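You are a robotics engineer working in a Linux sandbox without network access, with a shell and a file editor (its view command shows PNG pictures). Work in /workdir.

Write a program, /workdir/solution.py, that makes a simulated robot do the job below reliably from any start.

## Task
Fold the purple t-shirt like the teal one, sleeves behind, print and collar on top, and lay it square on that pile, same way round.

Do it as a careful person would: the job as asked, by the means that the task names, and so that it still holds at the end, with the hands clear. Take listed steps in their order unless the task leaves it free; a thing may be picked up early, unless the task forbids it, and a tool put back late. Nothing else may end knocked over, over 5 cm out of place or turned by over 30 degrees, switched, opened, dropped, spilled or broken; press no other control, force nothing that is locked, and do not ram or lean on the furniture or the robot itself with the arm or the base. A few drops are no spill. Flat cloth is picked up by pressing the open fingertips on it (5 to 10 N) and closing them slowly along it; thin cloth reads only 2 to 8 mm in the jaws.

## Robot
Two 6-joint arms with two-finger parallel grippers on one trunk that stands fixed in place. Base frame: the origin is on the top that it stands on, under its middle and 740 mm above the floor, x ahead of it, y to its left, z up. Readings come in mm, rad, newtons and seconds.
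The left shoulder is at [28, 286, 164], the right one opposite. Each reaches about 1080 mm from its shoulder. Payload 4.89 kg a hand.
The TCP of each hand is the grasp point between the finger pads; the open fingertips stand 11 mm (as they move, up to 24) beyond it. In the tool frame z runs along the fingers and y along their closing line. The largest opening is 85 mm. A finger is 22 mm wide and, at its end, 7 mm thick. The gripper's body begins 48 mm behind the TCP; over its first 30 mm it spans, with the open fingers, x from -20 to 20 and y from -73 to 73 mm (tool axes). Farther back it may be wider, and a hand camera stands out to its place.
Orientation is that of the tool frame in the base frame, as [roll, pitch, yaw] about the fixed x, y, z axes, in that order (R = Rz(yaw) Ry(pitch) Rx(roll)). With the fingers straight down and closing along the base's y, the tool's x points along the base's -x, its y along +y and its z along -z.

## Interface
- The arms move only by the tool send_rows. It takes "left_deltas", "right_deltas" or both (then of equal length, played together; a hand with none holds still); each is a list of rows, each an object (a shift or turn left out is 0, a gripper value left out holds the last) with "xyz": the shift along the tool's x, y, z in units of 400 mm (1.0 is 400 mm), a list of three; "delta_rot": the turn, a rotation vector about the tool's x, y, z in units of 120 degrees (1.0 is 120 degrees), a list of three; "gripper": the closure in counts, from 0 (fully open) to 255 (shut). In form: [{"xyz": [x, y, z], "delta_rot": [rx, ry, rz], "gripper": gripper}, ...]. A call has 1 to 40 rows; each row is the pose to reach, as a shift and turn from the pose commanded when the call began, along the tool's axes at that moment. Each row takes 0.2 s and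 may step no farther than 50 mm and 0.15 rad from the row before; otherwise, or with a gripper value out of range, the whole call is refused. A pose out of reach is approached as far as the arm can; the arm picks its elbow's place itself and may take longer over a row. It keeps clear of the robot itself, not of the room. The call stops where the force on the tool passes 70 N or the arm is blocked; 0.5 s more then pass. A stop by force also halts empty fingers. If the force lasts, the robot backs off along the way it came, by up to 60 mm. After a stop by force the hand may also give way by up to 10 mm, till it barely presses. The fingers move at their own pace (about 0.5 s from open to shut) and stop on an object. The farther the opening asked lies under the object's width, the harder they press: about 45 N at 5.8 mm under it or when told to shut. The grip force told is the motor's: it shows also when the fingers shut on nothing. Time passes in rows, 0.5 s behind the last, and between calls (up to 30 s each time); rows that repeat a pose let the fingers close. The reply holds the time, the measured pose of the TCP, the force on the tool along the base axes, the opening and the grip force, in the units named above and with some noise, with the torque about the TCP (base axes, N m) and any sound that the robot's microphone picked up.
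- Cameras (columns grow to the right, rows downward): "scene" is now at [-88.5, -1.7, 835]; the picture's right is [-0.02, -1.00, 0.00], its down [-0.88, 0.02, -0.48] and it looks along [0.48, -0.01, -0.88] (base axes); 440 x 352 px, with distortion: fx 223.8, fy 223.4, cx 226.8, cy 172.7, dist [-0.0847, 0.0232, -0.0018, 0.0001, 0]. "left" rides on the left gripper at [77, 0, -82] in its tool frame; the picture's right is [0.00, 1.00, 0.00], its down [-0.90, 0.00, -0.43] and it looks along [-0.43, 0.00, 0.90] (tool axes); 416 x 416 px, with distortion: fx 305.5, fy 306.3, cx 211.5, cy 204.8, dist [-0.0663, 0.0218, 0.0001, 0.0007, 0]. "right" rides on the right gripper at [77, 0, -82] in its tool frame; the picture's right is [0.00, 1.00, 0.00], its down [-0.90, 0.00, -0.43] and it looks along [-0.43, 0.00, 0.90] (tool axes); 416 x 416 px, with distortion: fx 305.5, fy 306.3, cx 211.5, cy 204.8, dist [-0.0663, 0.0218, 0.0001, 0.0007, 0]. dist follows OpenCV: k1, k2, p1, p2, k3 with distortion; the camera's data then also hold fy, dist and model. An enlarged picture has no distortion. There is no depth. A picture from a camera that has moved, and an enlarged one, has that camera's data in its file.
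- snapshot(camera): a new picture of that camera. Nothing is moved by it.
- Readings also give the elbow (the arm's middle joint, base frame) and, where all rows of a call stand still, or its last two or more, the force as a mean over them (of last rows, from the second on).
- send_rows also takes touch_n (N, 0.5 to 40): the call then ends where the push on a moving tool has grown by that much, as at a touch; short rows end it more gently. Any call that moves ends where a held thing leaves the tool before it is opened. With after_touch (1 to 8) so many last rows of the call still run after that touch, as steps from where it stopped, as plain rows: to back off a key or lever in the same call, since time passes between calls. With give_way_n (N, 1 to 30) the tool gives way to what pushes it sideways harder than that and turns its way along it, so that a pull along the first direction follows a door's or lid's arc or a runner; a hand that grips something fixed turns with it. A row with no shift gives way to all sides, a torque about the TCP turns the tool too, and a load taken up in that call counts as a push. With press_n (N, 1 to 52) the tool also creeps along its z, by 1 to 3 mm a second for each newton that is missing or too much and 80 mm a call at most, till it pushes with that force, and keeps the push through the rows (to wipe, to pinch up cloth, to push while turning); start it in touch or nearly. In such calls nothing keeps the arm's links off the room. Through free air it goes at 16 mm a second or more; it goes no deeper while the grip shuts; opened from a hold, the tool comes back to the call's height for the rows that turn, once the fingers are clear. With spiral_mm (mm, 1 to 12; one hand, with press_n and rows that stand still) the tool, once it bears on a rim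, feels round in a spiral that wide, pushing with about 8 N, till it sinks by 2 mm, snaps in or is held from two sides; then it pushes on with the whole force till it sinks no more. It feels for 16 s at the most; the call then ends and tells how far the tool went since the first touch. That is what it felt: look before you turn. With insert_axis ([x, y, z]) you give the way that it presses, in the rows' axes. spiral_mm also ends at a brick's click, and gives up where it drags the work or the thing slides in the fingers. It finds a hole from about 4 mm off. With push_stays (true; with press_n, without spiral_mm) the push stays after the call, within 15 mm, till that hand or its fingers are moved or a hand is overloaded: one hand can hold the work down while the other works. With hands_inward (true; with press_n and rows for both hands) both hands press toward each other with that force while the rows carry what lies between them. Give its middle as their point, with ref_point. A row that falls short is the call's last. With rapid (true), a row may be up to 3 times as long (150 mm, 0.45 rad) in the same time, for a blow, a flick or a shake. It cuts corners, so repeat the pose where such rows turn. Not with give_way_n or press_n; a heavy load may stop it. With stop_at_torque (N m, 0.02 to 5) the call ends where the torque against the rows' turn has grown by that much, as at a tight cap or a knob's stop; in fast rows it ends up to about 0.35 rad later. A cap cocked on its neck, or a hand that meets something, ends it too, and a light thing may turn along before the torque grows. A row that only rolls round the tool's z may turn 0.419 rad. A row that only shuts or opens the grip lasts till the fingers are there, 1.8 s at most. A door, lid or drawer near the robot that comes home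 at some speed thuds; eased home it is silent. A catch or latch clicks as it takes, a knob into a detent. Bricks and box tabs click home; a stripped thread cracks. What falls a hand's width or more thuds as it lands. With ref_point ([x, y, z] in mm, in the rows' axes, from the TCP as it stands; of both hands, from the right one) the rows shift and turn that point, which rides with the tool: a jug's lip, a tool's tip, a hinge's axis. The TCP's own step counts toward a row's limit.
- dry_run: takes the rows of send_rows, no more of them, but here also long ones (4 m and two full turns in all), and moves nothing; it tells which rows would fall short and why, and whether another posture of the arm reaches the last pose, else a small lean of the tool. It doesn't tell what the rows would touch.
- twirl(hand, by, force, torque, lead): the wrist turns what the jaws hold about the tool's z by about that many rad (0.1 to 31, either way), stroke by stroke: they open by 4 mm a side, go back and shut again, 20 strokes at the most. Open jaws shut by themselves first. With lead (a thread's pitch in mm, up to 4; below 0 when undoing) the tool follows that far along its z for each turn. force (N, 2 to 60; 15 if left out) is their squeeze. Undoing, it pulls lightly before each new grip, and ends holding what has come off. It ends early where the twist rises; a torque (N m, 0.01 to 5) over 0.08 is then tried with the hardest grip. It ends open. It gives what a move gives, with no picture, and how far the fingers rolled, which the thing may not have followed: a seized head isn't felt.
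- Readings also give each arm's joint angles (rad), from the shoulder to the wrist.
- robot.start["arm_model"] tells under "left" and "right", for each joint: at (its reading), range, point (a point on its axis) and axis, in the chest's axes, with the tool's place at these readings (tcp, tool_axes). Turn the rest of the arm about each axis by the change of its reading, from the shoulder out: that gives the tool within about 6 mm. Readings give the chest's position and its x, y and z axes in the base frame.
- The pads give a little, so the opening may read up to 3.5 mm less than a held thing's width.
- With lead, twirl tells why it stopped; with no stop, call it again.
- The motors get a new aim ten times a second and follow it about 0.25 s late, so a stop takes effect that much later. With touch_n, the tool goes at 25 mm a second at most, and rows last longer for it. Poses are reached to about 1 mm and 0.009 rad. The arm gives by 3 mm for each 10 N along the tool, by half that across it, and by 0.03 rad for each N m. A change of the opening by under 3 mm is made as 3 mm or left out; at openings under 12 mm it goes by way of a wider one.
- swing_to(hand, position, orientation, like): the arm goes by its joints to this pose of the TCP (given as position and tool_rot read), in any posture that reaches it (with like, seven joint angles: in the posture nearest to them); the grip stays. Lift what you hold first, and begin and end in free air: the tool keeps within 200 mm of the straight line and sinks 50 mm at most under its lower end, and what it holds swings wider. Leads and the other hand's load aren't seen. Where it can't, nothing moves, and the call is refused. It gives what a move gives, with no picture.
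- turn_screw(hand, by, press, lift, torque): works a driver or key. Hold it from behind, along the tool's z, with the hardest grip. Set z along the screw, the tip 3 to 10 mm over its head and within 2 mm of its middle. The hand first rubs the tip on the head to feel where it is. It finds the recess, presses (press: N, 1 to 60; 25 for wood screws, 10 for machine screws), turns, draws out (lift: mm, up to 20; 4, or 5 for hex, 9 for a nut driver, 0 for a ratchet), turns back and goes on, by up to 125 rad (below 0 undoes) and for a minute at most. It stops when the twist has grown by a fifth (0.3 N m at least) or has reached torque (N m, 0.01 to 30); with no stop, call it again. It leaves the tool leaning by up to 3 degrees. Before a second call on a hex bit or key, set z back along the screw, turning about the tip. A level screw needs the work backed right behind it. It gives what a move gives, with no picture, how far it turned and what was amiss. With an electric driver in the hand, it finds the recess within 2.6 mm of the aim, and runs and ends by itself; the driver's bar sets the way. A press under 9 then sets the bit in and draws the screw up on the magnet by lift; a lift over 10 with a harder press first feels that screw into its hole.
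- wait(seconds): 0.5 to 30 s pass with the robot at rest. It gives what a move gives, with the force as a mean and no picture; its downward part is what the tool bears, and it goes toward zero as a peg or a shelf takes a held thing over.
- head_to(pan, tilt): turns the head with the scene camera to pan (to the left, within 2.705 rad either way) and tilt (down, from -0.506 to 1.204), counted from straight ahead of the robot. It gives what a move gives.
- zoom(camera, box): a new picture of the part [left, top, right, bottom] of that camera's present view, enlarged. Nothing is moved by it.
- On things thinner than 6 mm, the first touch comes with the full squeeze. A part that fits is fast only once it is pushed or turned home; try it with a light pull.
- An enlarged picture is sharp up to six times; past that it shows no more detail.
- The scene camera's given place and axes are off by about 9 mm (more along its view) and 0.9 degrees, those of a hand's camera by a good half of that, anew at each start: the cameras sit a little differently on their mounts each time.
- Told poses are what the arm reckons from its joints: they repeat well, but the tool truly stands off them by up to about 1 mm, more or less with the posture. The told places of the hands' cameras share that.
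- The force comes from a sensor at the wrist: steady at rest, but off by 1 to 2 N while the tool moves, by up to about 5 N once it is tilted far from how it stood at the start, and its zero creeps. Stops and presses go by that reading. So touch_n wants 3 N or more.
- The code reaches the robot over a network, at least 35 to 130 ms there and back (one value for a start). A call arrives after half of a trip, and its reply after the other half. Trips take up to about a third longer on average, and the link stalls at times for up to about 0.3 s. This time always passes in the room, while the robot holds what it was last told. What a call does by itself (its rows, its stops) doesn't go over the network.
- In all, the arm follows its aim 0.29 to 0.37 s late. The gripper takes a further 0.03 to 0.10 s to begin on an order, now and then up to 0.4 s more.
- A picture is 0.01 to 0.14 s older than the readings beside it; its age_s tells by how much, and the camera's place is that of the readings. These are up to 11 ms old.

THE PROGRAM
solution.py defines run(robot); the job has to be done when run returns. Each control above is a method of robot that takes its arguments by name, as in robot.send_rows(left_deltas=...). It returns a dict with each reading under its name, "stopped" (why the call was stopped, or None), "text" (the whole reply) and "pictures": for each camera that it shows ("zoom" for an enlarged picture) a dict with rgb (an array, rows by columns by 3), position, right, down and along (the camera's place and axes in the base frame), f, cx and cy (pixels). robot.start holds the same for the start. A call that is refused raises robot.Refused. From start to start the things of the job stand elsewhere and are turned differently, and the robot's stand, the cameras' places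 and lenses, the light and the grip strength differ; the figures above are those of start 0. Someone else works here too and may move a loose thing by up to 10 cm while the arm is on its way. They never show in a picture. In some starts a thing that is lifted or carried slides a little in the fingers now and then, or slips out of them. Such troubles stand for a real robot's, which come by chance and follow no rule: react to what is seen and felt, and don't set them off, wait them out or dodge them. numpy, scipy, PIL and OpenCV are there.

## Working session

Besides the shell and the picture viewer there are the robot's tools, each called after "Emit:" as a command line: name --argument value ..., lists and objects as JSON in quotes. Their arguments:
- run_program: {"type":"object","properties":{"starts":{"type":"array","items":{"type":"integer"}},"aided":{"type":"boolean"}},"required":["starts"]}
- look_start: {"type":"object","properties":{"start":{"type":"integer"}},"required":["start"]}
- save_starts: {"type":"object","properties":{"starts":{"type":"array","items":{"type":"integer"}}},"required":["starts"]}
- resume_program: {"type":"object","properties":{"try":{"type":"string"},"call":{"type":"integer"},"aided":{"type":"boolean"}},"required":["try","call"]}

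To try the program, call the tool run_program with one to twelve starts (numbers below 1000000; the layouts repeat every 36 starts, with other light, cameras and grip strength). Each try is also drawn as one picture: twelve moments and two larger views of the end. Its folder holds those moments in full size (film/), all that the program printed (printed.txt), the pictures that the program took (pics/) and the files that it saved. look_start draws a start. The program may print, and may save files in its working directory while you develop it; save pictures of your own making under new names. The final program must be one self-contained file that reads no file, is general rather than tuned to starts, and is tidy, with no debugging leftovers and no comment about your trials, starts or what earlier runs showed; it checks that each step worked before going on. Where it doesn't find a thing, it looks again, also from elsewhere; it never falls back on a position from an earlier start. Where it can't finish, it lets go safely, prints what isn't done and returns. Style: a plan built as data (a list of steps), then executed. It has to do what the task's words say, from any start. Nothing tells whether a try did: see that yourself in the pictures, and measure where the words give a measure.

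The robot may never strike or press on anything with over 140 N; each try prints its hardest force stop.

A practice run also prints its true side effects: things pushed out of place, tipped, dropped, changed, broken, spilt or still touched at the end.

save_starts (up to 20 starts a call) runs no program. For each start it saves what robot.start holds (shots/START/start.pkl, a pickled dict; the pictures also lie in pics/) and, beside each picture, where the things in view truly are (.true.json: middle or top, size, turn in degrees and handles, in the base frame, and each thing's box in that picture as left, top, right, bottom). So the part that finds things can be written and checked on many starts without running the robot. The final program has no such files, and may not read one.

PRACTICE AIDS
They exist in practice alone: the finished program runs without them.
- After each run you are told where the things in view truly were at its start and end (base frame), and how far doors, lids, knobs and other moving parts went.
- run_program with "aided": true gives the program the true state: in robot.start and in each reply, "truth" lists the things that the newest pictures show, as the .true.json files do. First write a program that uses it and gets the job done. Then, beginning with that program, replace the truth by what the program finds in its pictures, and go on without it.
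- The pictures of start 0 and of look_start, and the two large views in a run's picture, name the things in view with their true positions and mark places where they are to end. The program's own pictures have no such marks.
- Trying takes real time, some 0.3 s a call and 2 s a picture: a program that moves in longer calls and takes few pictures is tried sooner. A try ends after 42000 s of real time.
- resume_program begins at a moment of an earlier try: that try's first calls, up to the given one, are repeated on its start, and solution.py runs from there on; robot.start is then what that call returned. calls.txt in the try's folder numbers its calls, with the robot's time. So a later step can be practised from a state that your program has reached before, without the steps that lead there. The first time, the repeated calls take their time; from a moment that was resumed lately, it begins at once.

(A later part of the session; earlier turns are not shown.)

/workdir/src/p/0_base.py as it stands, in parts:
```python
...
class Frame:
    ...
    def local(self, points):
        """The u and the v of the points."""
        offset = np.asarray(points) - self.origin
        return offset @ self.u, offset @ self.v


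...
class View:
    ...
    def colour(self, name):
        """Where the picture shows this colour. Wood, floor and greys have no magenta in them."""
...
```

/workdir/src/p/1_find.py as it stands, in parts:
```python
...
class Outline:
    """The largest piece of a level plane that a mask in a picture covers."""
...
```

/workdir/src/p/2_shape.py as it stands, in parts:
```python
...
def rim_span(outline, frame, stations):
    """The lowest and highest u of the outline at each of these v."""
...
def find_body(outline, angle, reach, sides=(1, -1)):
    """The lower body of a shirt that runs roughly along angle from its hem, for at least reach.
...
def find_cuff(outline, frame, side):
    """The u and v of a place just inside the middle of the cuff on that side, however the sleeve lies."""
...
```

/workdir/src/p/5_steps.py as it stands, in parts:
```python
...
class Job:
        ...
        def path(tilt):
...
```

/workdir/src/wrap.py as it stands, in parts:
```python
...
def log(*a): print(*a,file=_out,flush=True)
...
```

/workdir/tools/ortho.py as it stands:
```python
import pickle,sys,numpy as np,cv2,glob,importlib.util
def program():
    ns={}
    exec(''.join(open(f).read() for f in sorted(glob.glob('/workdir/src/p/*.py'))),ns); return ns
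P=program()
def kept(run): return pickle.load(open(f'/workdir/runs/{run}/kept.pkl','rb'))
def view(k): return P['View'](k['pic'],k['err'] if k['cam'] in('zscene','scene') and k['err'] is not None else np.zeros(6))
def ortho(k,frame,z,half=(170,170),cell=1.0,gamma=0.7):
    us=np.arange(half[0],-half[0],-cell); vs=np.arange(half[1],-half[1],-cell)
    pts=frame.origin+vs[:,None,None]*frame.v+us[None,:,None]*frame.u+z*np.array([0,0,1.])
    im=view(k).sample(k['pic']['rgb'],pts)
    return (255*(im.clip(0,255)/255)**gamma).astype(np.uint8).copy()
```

View /workdir/view/a.png

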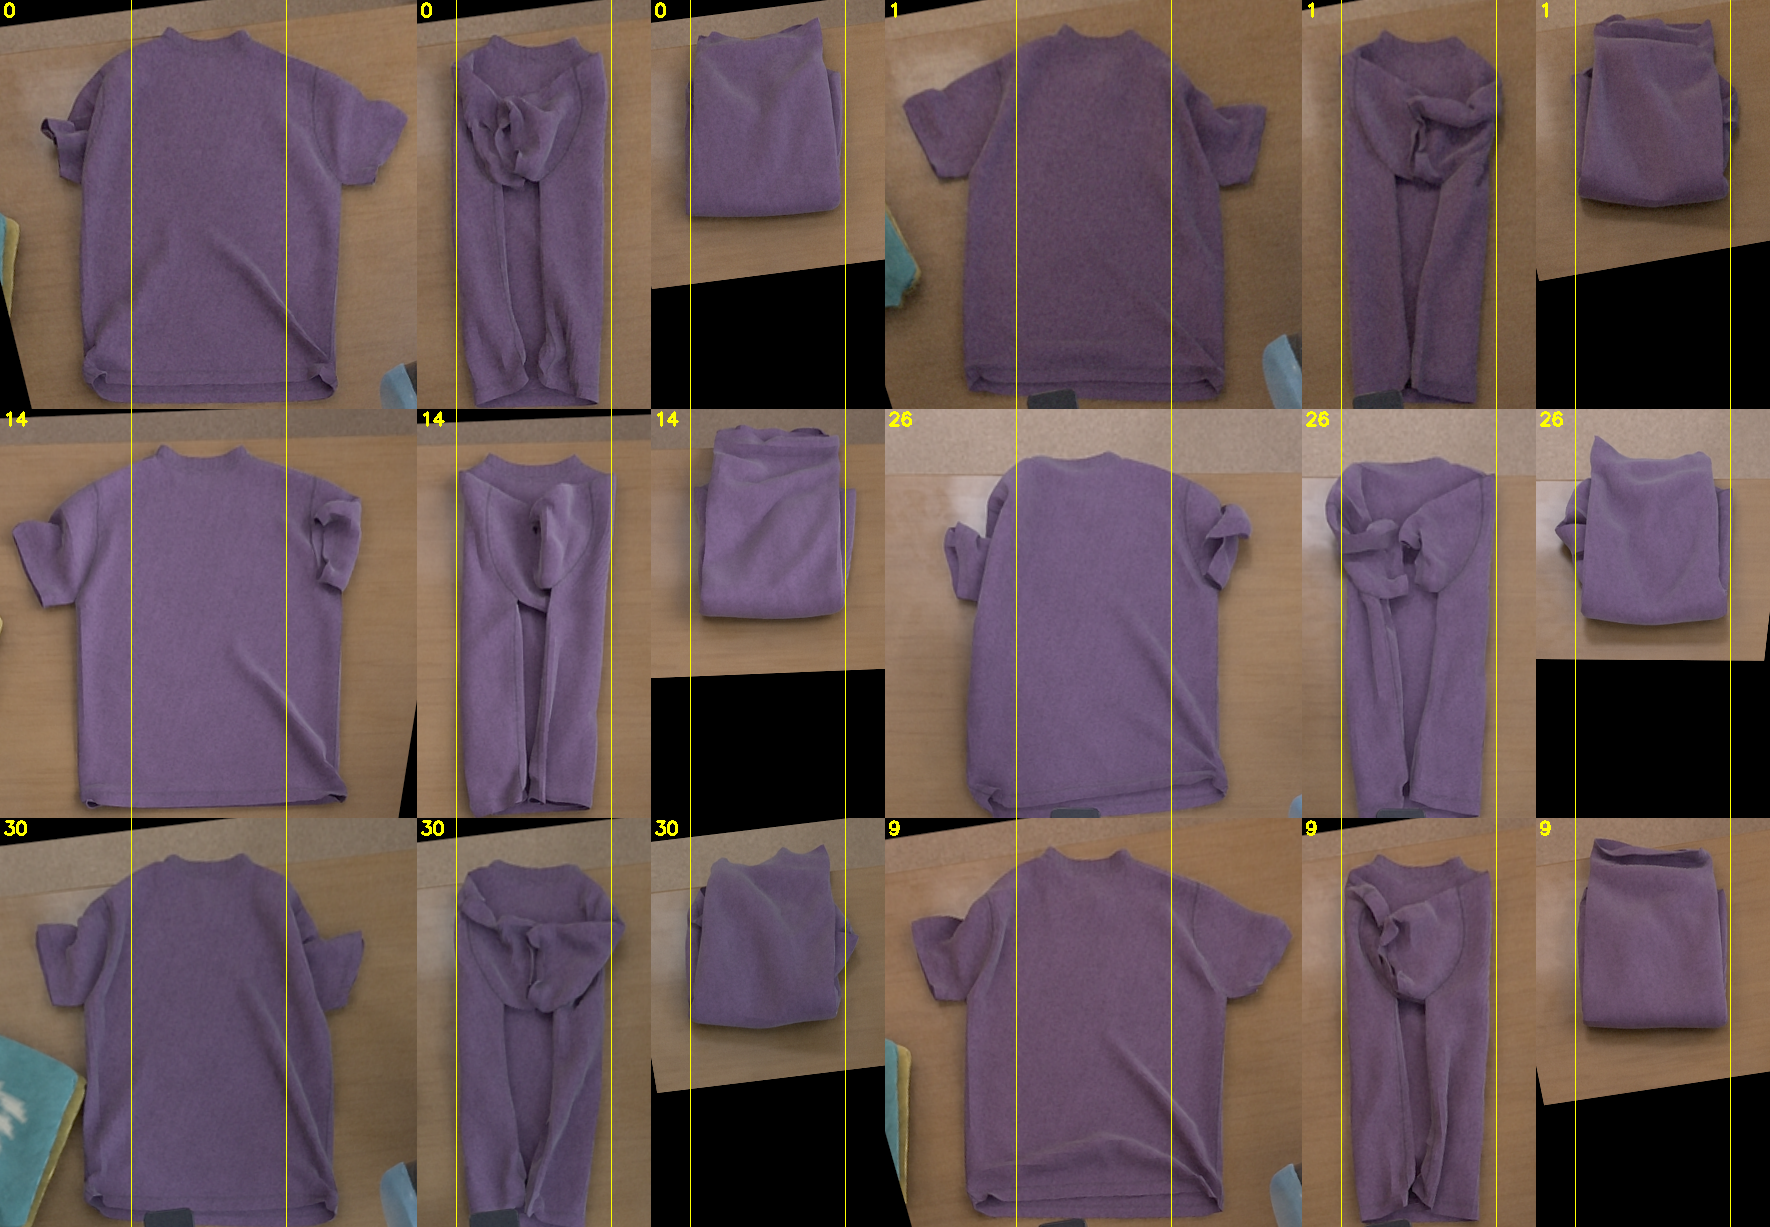

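```bash
cd /workdir; cat > tools/tuck.py <<'E'
import sys; sys.path.insert(0,'/workdir/tools')
from ortho import *
globals().update({k:v for k,v in P.items() if not k.startswith('__')})
def O(k,h):
    V=view(k); return Outline(V,V.colour('purple'),h,'p')
R=[]
for run,ns,tags in (('015','0,1,3,5,6,9,14,20,26,30',('check_spread','check_left','check_strip')),('014','0,9,20,3,12',('fold_left','fold_right','fold_hem'))):
  for n in ns.split(','):
    K=kept(f'{run}_start{n}'); Z=lambda t:[k for k in K if k['tag']==t and k['cam']=='zscene'][1]
    o=O(Z(tags[0]),5); F=find_body(o,-0.1,200).frame; st=np.array([300.,330,345,360,380]); lo,hi=rim_span(o,F,st)
    o3=O(Z(tags[2]),9); s2=np.array([260.,300,340,380]); l2,h2=rim_span(o3,F,s2)
    L=[l for l in open(f'runs/{run}_start{n}/log.txt') if l.startswith(('fold_left send','fold_right send'))]
    for side,sh,cr,tag in ((1,hi,h2,'fold_left'),(-1,-lo,-l2,'fold_right')):
        u,v=find_cuff(o,F,side); import re
        LL=[l for l in L if l.startswith(tag)]; i=[j for j,l in enumerate(LL) if ' P ' in l][0]
        pos=lambda l:[F.local(np.array(eval(m))) for m in re.findall(r'[lr](\[.*?\])',l)]
        a=max(pos(LL[i]),key=lambda p:p[1]); b=max(pos(LL[i+1]),key=lambda p:p[1]); bis=side*(a[0]+b[0])/2+5.5
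        uu,vv=F.local(o.cells); area=((side*uu>120)&(vv>240)).sum()*2.25
        R.append((side*u,area,sh[3],bis,cr.mean(),cr.max(),side))
        print(run,n,side,'grip',round(side*u),round(v),'shoulder',sh.round(),'area',round(area),'bis',round(bis),'crease',cr.round(),'d',round(cr.mean()-bis))
R=np.array(R)
for cols in ((0,),(1,),(2,),(0,2),(0,2,6),(1,6),(0,1,6)):
  for y in (4,5):
    A=np.c_[R[:,cols]-R[:,cols].mean(0),np.ones(len(R))]; t=R[:,y]-R[:,3]; c=np.linalg.lstsq(A,t,rcond=None)[0]; print(cols,y,c.round(4),R[:,cols].mean(0).round(),'sd',t.std().round(1),'->',(t-A@c).std().round(1))
E
python3 tools/tuck.py
```

```text
015 0 1 grip 172 293 shoulder [188. 195. 162. 156. 141.] area 7466 bis 99 crease [ 99. 100.  98.  99.] d 0
015 0 -1 grip 219 306 shoulder [228. 239. 225. 185. 159.] area 12506 bis 92 crease [83. 85. 88. 86.] d -6
015 1 1 grip 209 316 shoulder [211. 224. 229. 216. 159.] area 11342 bis 98 crease [90. 90. 91. 93.] d -7
015 1 -1 grip 189 296 shoulder [201. 206. 202. 133. 113.] area 8138 bis 100 crease [84. 87. 97. 97.] d -9
015 3 1 grip 204 299 shoulder [215. 219. 214. 164. 141.] area 10647 bis 100 crease [92. 93. 94. 93.] d -6
015 3 -1 grip 191 301 shoulder [202. 208. 207. 143. 118.] area 8370 bis 98 crease [ 91.  93.  97. 104.] d -2
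015 5 1 grip 176 301 shoulder [187. 186. 186. 132. 119.] area 6995 bis 98 crease [ 95.  96. 100.  95.] d -2
015 5 -1 grip 200 296 shoulder [212. 214. 182. 154. 123.] area 9272 bis 95 crease [83. 80. 86. 87.] d -11
015 6 1 grip 232 302 shoulder [241. 247. 217. 195. 162.] area 14090 bis 99 crease [89. 90. 90. 90.] d -9
015 6 -1 grip 215 307 shoulder [223. 235. 225. 195. 154.] area 11997 bis 98 crease [91. 94. 97. 99.] d -2
015 9 1 grip 200 303 shoulder [211. 218. 218. 152. 134.] area 10040 bis 99 crease [88. 89. 89. 89.] d -10
015 9 -1 grip 221 313 shoulder [225. 238. 231. 205. 159.] area 12218 bis 97 crease [84. 86. 87. 87.] d -11
015 14 1 grip 215 289 shoulder [230. 234. 189. 175. 148.] area 12465 bis 98 crease [85. 85. 84. 92.] d -12
015 14 -1 grip 171 316 shoulder [179. 182. 183. 182. 159.] area 7913 bis 97 crease [87. 92. 96. 98.] d -4
015 20 1 grip 176 268 shoulder [172. 140. 135. 130. 119.] area 4954 bis 100 crease [ 91.  96. 101.  98.] d -4
015 20 -1 grip 211 307 shoulder [218. 229. 218. 166. 140.] area 10973 bis 91 crease [79. 80. 79. 79.] d -12
015 26 1 grip 166 289 shoulder [179. 175. 128. 127. 118.] area 4977 bis 99 crease [ 88.  98. 110. 104.] d 1
015 26 -1 grip 176 319 shoulder [173. 188. 184. 151. 133.] area 6534 bis 89 crease [83. 86. 92. 92.] d 0
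015 30 1 grip 191 293 shoulder [203. 207. 202. 148. 127.] area 8939 bis 99 crease [91. 91. 94. 91.] d -7
015 30 -1 grip 170 295 shoulder [183. 184. 127. 118. 107.] area 5224 bis 91 crease [ 83.  88. 108.  87.] d 1
014 0 1 grip 213 310 shoulder [219. 234. 230. 200. 164.] area 12323 bis 90 crease [83. 82. 81. 78.] d -9
014 0 -1 grip 182 326 shoulder [181. 194. 199. 201. 166.] area 9104 bis 84 crease [89. 82. 72. 66.] d -6
014 9 1 grip 184 323 shoulder [179. 198. 196. 188. 146.] area 7924 bis 90 crease [90. 87. 79. 69.] d -9
014 9 -1 grip 204 305 shoulder [214. 224. 215. 157. 127.] area 10143 bis 98 crease [81. 81. 73. 74.] d -21
014 20 1 grip 226 302 shoulder [233. 231. 213. 185. 158.] area 12814 bis 92 crease [87. 83. 83. 78.] d -9
014 20 -1 grip 174 328 shoulder [176. 186. 189. 190. 166.] area 8305 bis 78 crease [83. 76. 70. 60.] d -6
014 3 1 grip 180 321 shoulder [185. 194. 200. 192. 157.] area 8608 bis 83 crease [84. 79. 72. 63.] d -8
014 3 -1 grip 172 323 shoulder [176. 185. 187. 189. 151.] area 7526 bis 75 crease [78. 71. 64. 58.] d -7
014 12 1 grip 166 317 shoulder [170. 180. 183. 118. -79.] area 5155 bis 76 crease [ 83.  76.  78. -64.] d -33
014 12 -1 grip 170 305 shoulder [182. 183. 184. 184.  99.] area 6320 bis 76 crease [83. 76. 77. 64.] d -1
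(0,) 4 [-0.0729 -7.4565] [193.] sd 6.7 -> 6.5
(0,) 5 [-0.2674 -1.1534] [193.] sd 7.3 -> 4.9
(1,) 4 [-5.0000e-04 -7.4565e+00] [9109.] sd 6.7 -> 6.5
(1,) 5 [-0.002  -1.1534] [9109.] sd 7.3 -> 5.0
(2,) 4 [ 6.9000e-03 -7.4565e+00] [168.] sd 6.7 -> 6.6
(2,) 5 [-0.0869 -1.1534] [168.] sd 7.3 -> 6.8
(0, 2) 4 [-0.1019  0.043  -7.4565] [193. 168.] sd 6.7 -> 6.4
(0, 2) 5 [-0.2741  0.01   -1.1534] [193. 168.] sd 7.3 -> 4.9
(0, 2, 6) 4 [-0.0976  0.0396 -0.5629 -7.4565] [193. 168.   0.] sd 6.7 -> 6.4
(0, 2, 6) 5 [-0.2708  0.0074 -0.4282 -1.1534] [193. 168.   0.] sd 7.3 -> 4.9
(1, 6) 4 [-5.0000e-04 -7.3520e-01 -7.4565e+00] [9109.    0.] sd 6.7 -> 6.5
(1, 6) 5 [-0.002  -0.5539 -1.1534] [9109.    0.] sd 7.3 -> 5.0
(0, 1, 6) 4 [-1.2520e-01  4.0000e-04 -6.8470e-01 -7.4565e+00] [ 193. 9109.    0.] sd 6.7 -> 6.4
(0, 1, 6) 5 [-1.9900e-01 -5.0000e-04 -4.7360e-01 -1.1534e+00] [ 193. 9109.    0.] sd 7.3 -> 4.9
```

View /workdir/runs/015_start20/film.png

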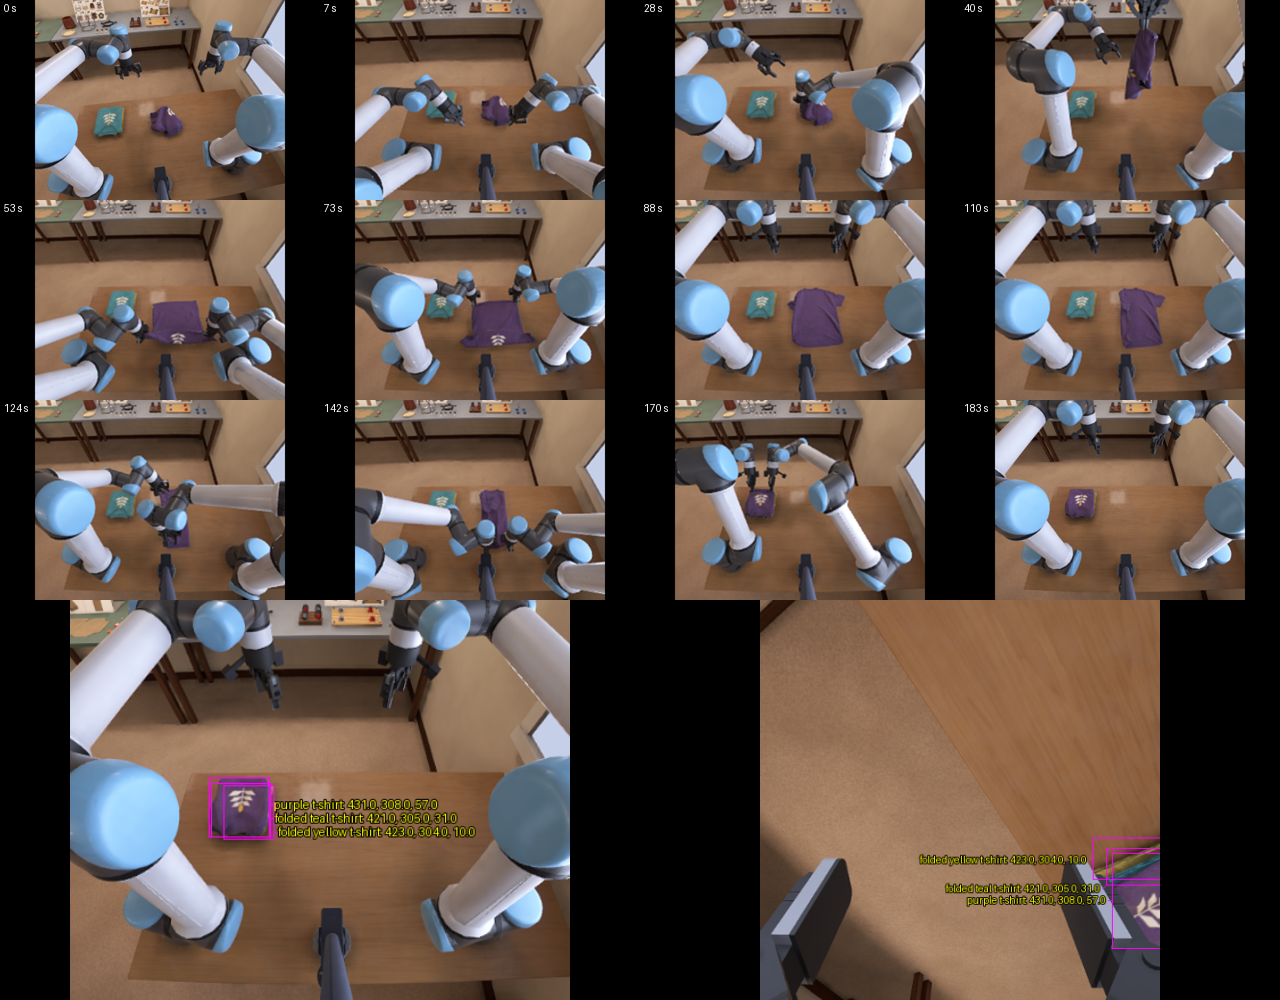

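```bash
cd /workdir; ls runs/015_start20/film; grep -v dry runs/015_start21/log.txt | cut -c1-140 | sed -n '5,50p'; sed -n '1,60p' runs/015_start18/calls.txt | cut -c1-260 | sed -n '28,42p'
```

```text
00_0s.png
01_7s.png
02_28s.png
03_40s.png
04_53s.png
05_73s.png
06_88s.png
07_110s.png
08_124s.png
09_142s.png
10_170s.png
11_183s.png
site 650.0 [ 246. -228.    0.] -0.29 [592.  72.   0.] 2.86
hang_up send_rows 11  t 13.8 real 25  l[169, 195, 370] w85.2 r[461, -140, 313] w84.8
hang_up send_rows 4  t 15.5 real 27  l[170, 94, 370] w85.2 r[461, -140, 313] w84.8
hang_up send_rows 17  t 21.3 real 41  l[196, 82, 69] w45.2
hang_up send_rows 3  t 23.7 real 92 stopped in row 3 (left hand): the force on the tool changed by as much as was asked; the commanded pose 
hang_up send_rows 6 P t 30.8 real 312  l[196, 82, 37] w1.5
hang_up send_rows 30  t 37.5 real 437  l[369, 59, 619] w1.5 r[376, -160, 312] w84.8
take_sleeves send_rows 2  t 38.6 real 447  r[376, -160, 312] w84.8
take_sleeves send_rows 5  t 40.4 real 471  r[471, -135, 313] w84.8
take_sleeves send_rows 5  t 42.2 real 494  r[546, -72, 313] w84.8
take_sleeves send_rows 22  t 47.4 real 567  l[368, 59, 618] w1.5 r[377, -160, 313] w84.8
take_sleeves send_rows 2  t 48.5 real 581  r[377, -160, 313] w84.8
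take_sleeves send_rows 5  t 50.3 real 610  r[472, -135, 313] w84.8
take_sleeves send_rows 5  t 52.1 real 634  r[546, -72, 312] w84.8
take_sleeves send_rows 33  t 59.5 real 731  l[369, 60, 619] w1.5 r[376, -160, 313] w84.8
take_sleeves send_rows 2  t 60.6 real 744  r[376, -160, 313] w84.8
take_sleeves send_rows 5  t 62.4 real 764  r[471, -135, 313] w84.8
take_sleeves send_rows 5  t 64.2 real 783  r[546, -72, 313] w84.8
take_sleeves send_rows 5  t 66.0 real 801  r[491, -18, 171] w76.0
take_sleeves send_rows 3  t 67.4 real 817  r[428, 42, 173] w76.0
take_sleeves send_rows 1  t 69.3 real 853  r[428, 42, 173] w2.8
take_sleeves send_rows 22  t 74.4 real 954  l[369, 219, 379] w1.5 r[369, -61, 620] w2.5
take_sleeves send_rows 5  t 76.5 real 988  l[409, 249, 448] w60.0
take_sleeves send_rows 25  t 82.2 real 1067  l[375, 159, 311] w60.0
take_sleeves send_rows 2  t 83.5 real 1085  l[375, 159, 311] w85.2
take_sleeves send_rows 5  t 85.3 real 1109  l[471, 134, 311] w85.2
take_sleeves send_rows 5  t 87.1 real 1132  l[546, 70, 311] w85.2
take_sleeves send_rows 28  t 93.5 real 1230  l[376, 160, 312] w85.2 r[370, -61, 620] w2.5
take_sleeves send_rows 2  t 94.6 real 1245  l[376, 160, 312] w85.2
take_sleeves send_rows 5  t 96.4 real 1272  l[471, 134, 312] w84.8
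take_sleeves send_rows 5  t 98.3 real 1305  l[545, 71, 311] w85.2
take_sleeves send_rows 40  t 100.3 real 1337  l[545, 71, 311] w84.8 r[371, -63, 620] w2.5
!! take_sleeves Trouble('a move fell short (out of reach)')
take_sleeves send_rows 21  t 101.2 real 1353  r[371, -62, 620] w2.5
take_sleeves send_rows 13  t 102.1 real 1373  r[372, -64, 620] w40.5
hang_up send_rows 21  t 103.0 real 1393  l[546, 71, 312] w85.2 r[372, -65, 620] w40.5
!! hang_up Trouble('a move fell short (out of reach)')
hang_up send_rows 27  t 103.9 real 1406  l[546, 71, 312] w85.2 r[374, -65, 620] w40.5
!! hang_up Trouble('a move fell short (out of reach)')
28 43.2 s send_rows
29 43.3 s snapshot
30 49.7 s send_rows
31 50.9 s send_rows
32 50.9 s snapshot
33 52.7 s send_rows
34 52.8 s snapshot
35 54.5 s send_rows
36 54.6 s snapshot
37 56.6 s send_rows
38 57.5 s send_rows
39 59.1 s send_rows
40 60.1 s send_rows
41 61.1 s send_rows
```

```bash
cd /workdir && wc -l src/p/*.py && cat src/p/0_base.py src/p/3_rig.py
```

```text
  242 src/p/0_base.py
  121 src/p/1_find.py
   80 src/p/2_shape.py
  146 src/p/3_rig.py
  121 src/p/4_moves.py
  372 src/p/5_steps.py
   47 src/p/6_plan.py
 1129 total
"""Fold the purple t-shirt like the teal one and lay it on that pile.

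The shirt is spread in the air by its two sleeves, laid out, turned onto its face by the hem,
folded (both sides, then the hem) and turned over onto the pile. Lengths are in mm and angles
in rad, in the base frame.
"""
import itertools
from collections import namedtuple
from contextlib import suppress

import cv2
import numpy as np
from scipy import ndimage
from scipy.optimize import least_squares
from scipy.spatial.transform import Rotation

HANDS = ("left", "right")
SIDE = {"left": 1, "right": -1}
OTHER = {"left": "right", "right": "left"}
UP = np.array([0.0, 0.0, 1.0])
QUARTER = np.pi / 2

# The robot.
ARM_BASE = {hand: np.array([60.0, 420.0 * SIDE[hand], 0.0]) for hand in HANDS}
POST_RADIUS = 55        # the camera post stands at the origin
SHOULDER_HEIGHT = 164
UPPER_ARM = 425
FOREARM = 392
WRIST_ASIDE = 134       # from the arm's plane to the wrist
WRIST_LINK = 100        # from the forearm's end to the wrist, in that plane
WRIST_BACK = 242        # from the TCP back to the wrist
WRIST_ROOM = 240        # the arm cannot bring its wrist nearer to its base than this
ELBOW_ROOM = 545        # an elbow stays within this y, for there may be a wall beside the table
FINGERTIPS = 24         # beyond the TCP
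HAND_CAMERA = (77, 0, -82)
FULL_OPENING = 85
HEAD_TILT = 0.97

# The garments.
BODY_WIDTH = 316
BODY_LENGTH = 436
CUFF_TO_HEM = 335       # along the body
CLOTH_TOP = 5           # height of a shirt lying flat
PILE_TOP = 42


class Trouble(Exception):
    """A step did not work."""


class OutOfReach(Trouble):
    """The arms cannot do it that way; nothing was moved."""


# ---------------------------------------------------------------- geometry

def vec(x, y, z=0.0):
    return np.array([x, y, z], float)


def at(point, z):
    """The point, moved to height z."""
    return vec(point[0], point[1], z)


def toward(angle):
    return vec(np.cos(angle), np.sin(angle))


def bearing(vector):
    return float(np.arctan2(vector[1], vector[0]))


def length(vector):
    return float(np.linalg.norm(vector))


def unit(vector):
    return vector / length(vector)


def wrap(angle):
    return (angle + np.pi) % (2 * np.pi) - np.pi


def aim(heading, dip=QUARTER):
    """The tool pointing along heading and dip below level, its camera on the underside.

    The fingers close level and across the heading; a dip of a quarter turn is straight down.
    """
    fingers_down = Rotation.from_matrix(np.diag([-1.0, 1.0, -1.0]))
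    return Rotation.from_euler("yz", [dip - QUARTER, heading]) * fingers_down


def wrist_offset(hand, position, rotation):
    """From the arm's base to its wrist, seen from above."""
    return at(position - WRIST_BACK * rotation.apply(UP) - ARM_BASE[hand], 0)


def elbow(hand, position, rotation):
    """Where the elbow stands, seen from above."""
    fingers, offset = rotation.apply(UP), wrist_offset(hand, position, rotation)
    ahead = toward(bearing(offset) + SIDE[hand] * np.arcsin(WRIST_ASIDE / length(offset)))
    pitch = np.arctan2(fingers @ ahead, -fingers[2])
    out = offset @ ahead - WRIST_LINK * np.cos(pitch)
    up = position[2] - WRIST_BACK * fingers[2] - WRIST_LINK * np.sin(pitch) - SHOULDER_HEIGHT
    reach = np.hypot(out, up)
    bend = np.arccos(np.clip((UPPER_ARM ** 2 + reach ** 2 - FOREARM ** 2) / (2 * UPPER_ARM * reach), -1, 1))
    return ARM_BASE[hand] + UPPER_ARM * np.cos(np.arctan2(up, out) + bend) * ahead


def leaned(hand, position, rotation):
    """The rotation, leaned as far as the wrist and the elbow need."""
    for _ in range(60):
        way = wrist_offset(hand, position, rotation)
        if length(way) >= WRIST_ROOM:
            if abs(elbow(hand, position, rotation)[1]) <= ELBOW_ROOM:
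                break
            way = unit(way) + vec(1.5, 0)
        rotation = Rotation.from_rotvec(0.015 * unit(np.cross(UP, way))) * rotation
    return rotation


class Frame:
    """Axes on the table: u runs across the shirt (to its left), v along it."""

    def __init__(self, origin, angle):
        self.origin, self.angle = at(origin, 0), angle
        self.v, self.u = toward(angle), toward(angle + QUARTER)

    def point(self, u, v, z=0.0):
        return self.origin + u * self.u + v * self.v + z * UP

    def local(self, points):
        """The u and the v of the points."""
        offset = np.asarray(points) - self.origin
        return offset @ self.u, offset @ self.v


# ---------------------------------------------------------------- pictures

class View:
    """A picture with its camera, the mount's error (a turn and a shift) taken out."""

    def __init__(self, picture, error=np.zeros(6)):
        self.picture = picture
        self.origin = np.array(picture["position"]) + error[3:]
        axes = [picture["right"], picture["down"], picture["along"]]
        self.axes = Rotation.from_rotvec(error[:3]).apply(axes)

    def pixel(self, points):
        local = (np.asarray(points) - self.origin) @ self.axes.T
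        flat = local[..., :2] / np.maximum(local[..., 2:], 1)
        picture = self.picture
        if "dist" in picture:
            r2 = np.minimum((flat ** 2).sum(-1, keepdims=True), 2)
            flat = flat * (1 + picture["dist"][0] * r2 + picture["dist"][1] * r2 ** 2)
        focal = picture["f"], picture.get("fy", picture["f"])
        return flat * focal + (picture["cx"], picture["cy"])

    def scale(self, point):
        """Pixels to the millimetre at that point."""
        return self.picture["f"] / ((point - self.origin) @ self.axes[2])

    def sample(self, image, points):
        """The image's values where a grid of points appears in it; zero outside."""
        pixels = self.pixel(points).astype(np.float32)
        return cv2.remap(image.astype(np.float32), pixels[..., 0], pixels[..., 1], cv2.INTER_LINEAR)

    def tints(self):
        """Red and blue against green, which shadows hardly change, and the brightness (logs)."""
        logs = np.log(cv2.GaussianBlur(self.picture["rgb"].astype(np.float32), (0, 0), 0.8) + 6)
        return logs[..., 0] - logs[..., 1], logs[..., 2] - logs[..., 1], logs[..., 1]

    def colour(self, name):
        """Where the picture shows this colour. Wood, floor and greys have no magenta in them."""
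        red, blue, _ = self.tints()
        magenta = 1.15 * red + blue
        if name == "purple":
            return (magenta > 0.3) & (blue > -0.06)
        if name == "teal":
            return (magenta < -0.29) & (blue > -0.16)
        return (magenta < -0.16) & (blue < -0.33)


def largest(mask):
    """The mask's largest piece, with its holes filled."""
    labels, count = ndimage.label(mask)
    if count == 0:
        return mask
    return ndimage.binary_fill_holes(labels == 1 + np.argmax(np.bincount(labels.ravel())[1:]))


def disc(radius):
    size = 2 * int(round(radius)) + 1
    return cv2.getStructuringElement(cv2.MORPH_ELLIPSE, (size, size))


def morph(mask, operation, radius):
    return cv2.morphologyEx(mask.astype(np.uint8), operation, disc(radius)) > 0


def box_corners(low, high):
    return np.array([vec(x, y, z) for x in (low[0], high[0]) for y in (low[1], high[1])
                     for z in (low[2], high[2])])


def find_fingertips(picture, position, rotation):
    """The pixel at which the TCP of a shut gripper really appears, and how well it matched."""
    view = View(picture)
    red, blue, _ = view.tints()

    def outline(*parts):
        mask = np.zeros(red.shape, np.uint8)
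        for low, high in parts:
            corners = view.pixel(position + rotation.apply(box_corners(low, high)))
            cv2.fillConvexPoly(mask, cv2.convexHull(corners.round().astype(np.int32)), 1)
        return mask > 0

    body = outline(((-6, -10, -70), (6, 10, -45)))
    grey = np.hypot(red - np.median(red[body]), blue - np.median(blue[body])) < 0.14
    fingers = outline(((-11, -7, -14), (11, 7, 24)), ((-11, -13, -30), (11, 13, 6)))
    around = outline(((-17, -21, -4), (17, 21, 34))) & ~fingers
    weights = fingers / fingers.sum() - around / around.sum()
    rows, columns = ndimage.find_objects((fingers | around).astype(int))[0]
    scores = cv2.matchTemplate(grey.astype(np.float32), weights[rows, columns].astype(np.float32),
                               cv2.TM_CCORR)
    _, match, _, corner = cv2.minMaxLoc(scores)
    return view.pixel(position) + corner - (columns.start, rows.start), match


def mount_error(sightings):
    """The scene camera's error, from (picture, point, pixel) sightings of known points."""
    spread = np.array([0.012] * 3 + [7.0] * 3)

    def misfit(scaled):
        misses = [(View(picture, scaled * spread).pixel(point) - pixel) * 600 / picture["f"]
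                  for picture, point, pixel in sightings]
        return np.concatenate(misses + [scaled])

    return least_squares(misfit, np.zeros(6), loss="soft_l1", f_scale=2).x * spread


# ---------------------------------------------------------------- the robot

PARKED = {hand: (vec(560, 170 * SIDE[hand], 380), aim(-1.0 * SIDE[hand])) for hand in HANDS}
EMPTY = 0.8  # the jaws read less than this with no cloth in them


class Rig:
    """Moves the hands through waypoints, each a dict of hand: (position, rotation or None)."""

    def __init__(self, robot):
        self.robot, self.reply = robot, robot.start
        self.pose = {hand: self.measured(hand) for hand in HANDS}
        self.wish = {hand: self.pose[hand][1] for hand in HANDS}
        self.holding = set()
        self.head = None
        self.error = np.zeros(6)

    def measured(self, hand):
        return (np.array(self.reply[hand + "_position"], float),
                Rotation.from_euler("xyz", self.reply[hand + "_tool_rot"]))

    def position(self, hand):
        return self.pose[hand][0]

    def width(self, hand):
        return self.reply[hand + "_width"]

    def rows(self, waypoints, step, turn=0.145):
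        """The waypoints cut into rows, and the rotations last asked for."""
        hands = [hand for hand in HANDS if any(hand in waypoint for waypoint in waypoints)]
        rows, wish = [{hand: self.pose[hand] for hand in hands}], dict(self.wish)
        for waypoint in waypoints:
            start, goal = rows[-1], dict(rows[-1])
            for hand, (position, rotation) in waypoint.items():
                wish[hand] = wish[hand] if rotation is None else rotation
                goal[hand] = position, leaned(hand, position, wish[hand])
            count = 1
            while True:
                part = [start] + [{hand: between(hand, start[hand], goal[hand], (k + 1) / count)
                                   for hand in hands} for k in range(count)]
                excess = max(max(length(b[hand][0] - a[hand][0]) / step,
                                 (a[hand][1].inv() * b[hand][1]).magnitude() / turn)
                             for a, b in zip(part, part[1:]) for hand in hands)
                if excess <= 1:
                    break
                if count > 200:
                    raise Trouble("the way leads over an arm's base")
                count = max(count + 1, int(count * excess))
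            rows += part[1:]
        return rows[1:], wish

    def deltas(self, rows, openings=()):
        """The rows as the robot takes them; openings are for the first rows, None for no change."""
        calls = {}
        for hand in rows[0]:
            position, rotation = self.pose[hand]
            deltas = [{"xyz": (rotation.inv().apply(row[hand][0] - position) / 400).tolist(),
                       "delta_rot": ((rotation.inv() * row[hand][1]).as_rotvec() / np.radians(120)).tolist()}
                      for row in rows]
            for delta, opening in zip(deltas, openings):
                if opening is not None:
                    delta["gripper"] = int(round(255 * (1 - opening / FULL_OPENING)))
            calls[hand + "_deltas"] = deltas
        return calls

    def send(self, rows, openings=(), must_arrive=True, **options):
        """Plays the rows and checks that the hands still hold what they held, and arrived."""
        for first in range(0, len(rows), 40):
            part = rows[first:first + 40]
            self.reply = self.robot.send_rows(**self.deltas(part, openings[first:]), **options)
            misses = []
            for hand, (position, rotation) in part[-1].items():
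                reached = self.measured(hand)
                misses.append(length(reached[0] - position))
                turned = (reached[1].inv() * rotation).magnitude() > 0.03
                lost = options or self.reply["stopped"] or misses[-1] > 3 or turned
                self.pose[hand] = reached if lost else (position, rotation)
            slipped = {hand for hand in self.holding if self.width(hand) < EMPTY}
            self.holding -= slipped
            if slipped:
                raise Trouble(f"the cloth slipped out of the {' and the '.join(slipped)} hand")
            if must_arrive and (self.reply["stopped"] or max(misses) > 12):
                raise Trouble(f"a move fell short ({self.reply['stopped'] or 'out of reach'})")

    def move(self, *waypoints, step=48, opening=None, rest=0):
        rows, self.wish = self.rows(waypoints, step)
        self.send(rows + rows[-1:] * rest, [opening])

    def touch_down(self, waypoint):
        """Lowers the hands to the waypoint, or gently onto what they meet."""
        rows, self.wish = self.rows([waypoint], step=20)
        self.send(rows, must_arrive=False, touch_n=8)
        if any(self.position(hand)[2] > position[2] + 28 for hand, (position, _) in waypoint.items()):
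            raise Trouble("something is in the fingers' way")

    def reaches(self, *waypoints):
        rows, _ = self.rows(waypoints, step=200, turn=0.6)
        keep = np.unique(np.linspace(0, len(rows) - 1, 40).round().astype(int))
        return "short" not in self.robot.dry_run(**self.deltas([rows[k] for k in keep]))["text"]

    def shut(self, hands, openings, **options):
        """Shuts the fingers by way of these openings and checks that there is cloth in them."""
        self.send([{hand: self.pose[hand] for hand in hands}] * len(openings), openings, False, **options)
        self.holding |= {hand for hand in hands if self.width(hand) >= EMPTY}
        if not self.holding.issuperset(hands):
            raise Trouble("the fingers shut on nothing")

    def pinch(self, hands, opening):
        """Picks up flat cloth: presses the open fingertips on it and closes them slowly."""
        self.shut(hands, [None, None] + list(np.linspace(opening, 0, 5)[1:]), press_n=7)

    def release(self, hands, opening, shift=20 * UP):
        """Opens the fingers, shifts them off the cloth and lifts them clear."""
        self.holding -= set(hands)
        rows, _ = self.rows([{hand: (self.position(hand) + way, None) for hand in hands}
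                             for way in (0, shift, shift + 70 * UP)], step=45)
        self.send(rows, [opening], must_arrive=False)

    def park(self):
        """Takes both hands out of the scene camera's view of the table."""
        if any(length(self.position(hand) - PARKED[hand][0]) > 10 for hand in HANDS):
            self.move({hand: (at(self.position(hand), max(self.position(hand)[2], 160)), None)
                       for hand in HANDS}, PARKED)

    def zoom(self, points):
        """An enlarged picture of the scene camera that shows these points."""
        pixels = View(self.head).pixel(points)
        size = self.head["rgb"].shape[1::-1]
        box = np.concatenate([np.clip(pixels.min(0), 0, size), np.clip(pixels.max(0) + 1, 0, size)])
        return self.robot.zoom(camera="scene", box=[int(side) for side in box])["pictures"]["zoom"]

    def look(self, low, high):
        """The scene camera's view of the box between these corners."""
        return View(self.zoom(box_corners(low, high)), self.error)

    def hand_view(self, hand):
        return View(self.robot.snapshot(camera=hand)["pictures"][hand])


def between(hand, start, goal, share):
    """The pose that lies this share of the way from start to goal."""
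    position = start[0] + share * (goal[0] - start[0])
    rotation = start[1] * Rotation.from_rotvec(share * (start[1].inv() * goal[1]).as_rotvec())
    return position, leaned(hand, position, rotation)
```

```bash
cd /workdir && cat src/p/4_moves.py src/p/6_plan.py
```

```text
# ---------------------------------------------------------------- ways of handling cloth

LEVEL = Rotation.identity()


def grip_options(hand, point, closing):
    """(awkwardness, rotation) for each way to pinch at point with the fingers closing along closing."""
    options = []
    outward = unit(at(point - ARM_BASE[hand], 0))
    for heading in (closing + QUARTER, closing - QUARTER):
        for tilt in (0, 0.13, -0.13, 0.26, -0.26, 0.39, -0.39, 0.52, -0.52):
            rotation = aim(heading, QUARTER + tilt)
            if length(wrist_offset(hand, point - FINGERTIPS * rotation.apply(UP), rotation)) > WRIST_ROOM - 8:
                options.append((4 * abs(tilt) - 0.8 * toward(heading) @ outward, rotation))
    return options


def tipped(way, tilt, turn=0.0):
    """A turn about the vertical, then a tilt that puts the wrist ahead of the fingers along way."""
    return Rotation.from_rotvec(tilt * unit(np.cross(UP, way))) * Rotation.from_euler("z", turn)


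class Hold:
    """Cloth in the fingers. Its paths list ({hand: place of the fingertips}, rotation since the pinch)."""

    def __init__(self, rig, rotations):
        self.rig, self.rotations = rig, rotations
        self.hands = list(rotations)

    def waypoints(self, path):
        waypoints = []
        for places, change in path:
            waypoints.append({})
            for hand, place in places.items():
                rotation = change * self.rotations[hand]
                fingers = leaned(hand, place - FINGERTIPS * rotation.apply(UP), rotation).apply(UP)
                corner = 11 * length(fingers[:2]) * UP
                waypoints[-1][hand] = place - FINGERTIPS * fingers + corner, rotation
        return waypoints

    def follow(self, path, **options):
        self.rig.move(*self.waypoints(path), **options)

    def slip_off(self, path, opening):
        """Opens a little at the path's end and draws the fingers off, so that the cloth's edge falls flat."""
        self.rig.release(self.hands, opening, way_off(path))


def way_off(path):
    """The shift that takes the fingers off the cloth at the path's end."""
    return 55 * at(path[-1][1].apply(UP), 0) + 14 * UP


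def pick_up(rig, grips, opening, paths):
    """Pinches at grips, {hand: (point, closing direction)}, in a way that can follow one of the paths.

    The paths come in the order of preference; the hold is returned with the index of its path.
    """
    points = {hand: point for hand, (point, _) in grips.items()}
    approach = [({hand: point + rise * UP for hand, point in points.items()}, LEVEL) for rise in (90, 42, 0)]
    choices = itertools.product(range(len(paths)), *(grip_options(hand, *grip) for hand, grip in grips.items()))
    for index, *options in sorted(choices, key=lambda choice: 0.8 * choice[0] + sum(o[0] for o in choice[1:]))[:300]:
        hold = Hold(rig, {hand: option[1] for hand, option in zip(grips, options)})
        path = approach + paths[index]
        leaving = {hand: place + way_off(path) + 70 * UP for hand, place in path[-1][0].items()}, path[-1][1]
        if rig.reaches(*hold.waypoints(path + [leaving])):
            hold.follow(approach[:-1], opening=opening)
            rig.touch_down(*hold.waypoints(approach[-1:]))
            rig.pinch(hold.hands, opening)
            return hold, index
    raise OutOfReach("the hands cannot get at the cloth")


def fold_path(starts, ends, tilt, rise=0.7):
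    """Carries each hand over in an arc that is a little flatter than the cloth would allow."""
    way = sum(ends.values()) - sum(starts.values())
    path = []
    for share in np.linspace(0, 1, 9)[1:]:
        path.append(({hand: start + (ends[hand] - start) * (1 - np.cos(np.pi * share)) / 2
                      + UP * rise * np.sin(np.pi * share) * length(ends[hand] - start) / 2
                      for hand, start in starts.items()}, tipped(way, tilt * share)))
    return path


def trailing_curve(hanging, drag):
    """(distance still to go, height) for laying down hanging cloth so that it trails.

    Along a parabola the cloth settles with no slack; the drag on top of that pulls it smooth.
    """
    return [(hanging * share ** 2 + drag * share, hanging * share)
            for share in (1.06, 0.98, 0.88, 0.75, 0.6, 0.45, 0.3, 0.15, 0)]


def off_pile(pile, points):
    """How far the points lie outside the pile, seen from above."""
    u, v = pile.frame.local(points)
    u, v = np.abs(u) - pile.width / 2, np.abs(v) - pile.length / 2
    return np.hypot(np.maximum(u, 0), np.maximum(v, 0)) + np.minimum(np.maximum(u, v), 0)


def choose_site(edge, pile, hem_first):
    """Where the shirt can lie flat, face down: a frame from the middle of its hem to its collar."""
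    half = [(0, 0), (75, 0), (152, 0), (152, 70), (152, 140), (152, 210), (152, 270), (190, 240),
            (215, 280), (232, 305), (190, 365), (132, 395), (52, 430)]
    shape = np.array(half + [(-u, v) for u, v in half[1:]] + [(0, 100), (0, 200), (0, 300)], float)
    if hem_first:
        shape[:, 1] = np.maximum(shape[:, 1], 420 - shape[:, 1])
    natural = 0.0 if pile.frame.v[0] < 0 else np.pi
    origins = grid(np.arange(-120.0, edge - 50, 8), np.arange(-240.0, 241, 8)).reshape(-1, 1, 3)
    best = None
    for angle in natural + np.radians(np.arange(-24, 25, 4)):
        points = origins + shape[:, :1] * toward(angle + QUARTER) + shape[:, 1:] * toward(angle)
        crowding = [(points[..., 0] - edge + 15, 4 if hem_first else 1), (55 - off_pile(pile, points), 3),
                    (np.abs(points[..., 1]) - 400, 2), (POST_RADIUS + 45 - np.linalg.norm(points, axis=-1), 30)]
        crowding += [(215 - np.linalg.norm(points - base, axis=-1), 10) for base in ARM_BASE.values()]
        cost = sum(weight * np.maximum(depth, 0).sum(1) for depth, weight in crowding)
        cost += 200 * abs(angle - natural) + 0.1 * np.linalg.norm(points.mean(1) - vec(390, 0), axis=-1)
        if best is None or cost.min() < best[0]:
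            best = cost.min(), Frame(origins[cost.argmin(), 0], angle)
    return best[1]


# ---------------------------------------------------------------- the plan

Step = namedtuple("Step", "name action back_to")  # where to go on from when the step fails

SETBACKS = 10
PLAN = [
    Step("calibrate the scene camera", Job.calibrate, Job.calibrate),
    Step("find the pile and room to fold", Job.survey, Job.calibrate),
    Step("hang the shirt from one hand", Job.hang_up, Job.hang_up),
    Step("take it by both sleeves", Job.take_sleeves, Job.hang_up),
    Step("lay it out", Job.lay_out, Job.hang_up),
    Step("see the hem lie flat", Job.check_hem, Job.hang_up),
    Step("turn it onto its face", Job.turn_over, Job.check_hem),
    Step("see it lie spread", Job.check_spread, Job.hang_up),
    Step("fold in the left side", Job.fold_left, Job.check_spread),
    Step("see the left side folded", Job.check_left, Job.hang_up),
    Step("fold in the right side", Job.fold_right, Job.check_left),
    Step("see both sides folded", Job.check_strip, Job.hang_up),
    Step("fold up the hem", Job.fold_hem, Job.check_strip),
    Step("see the packet's size", Job.check_packet, Job.hang_up),
    Step("lay it on the pile", Job.stack, Job.check_packet),
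    Step("see it lie square, print up", Job.check_pile, Job.hang_up),
]


def run(robot):
    job = Job(robot)
    actions = [step.action for step in PLAN]
    index, failures = 0, []
    while index < len(PLAN):
        step = PLAN[index]
        job.tries = min(failures.count(step), 3)
        try:
            step.action(job)
            index += 1
        except (Trouble, robot.Refused) as trouble:
            print(f"Could not {step.name}: {trouble}.")
            with suppress(Trouble, robot.Refused):
                job.let_go()
            failures.append(step)
            if len(failures) > SETBACKS:
                print("Not done: " + "; ".join(step.name for step in PLAN[index:]) + ".")
                return
            index = actions.index(step.back_to)
    print("The purple t-shirt lies folded on the pile.")
```

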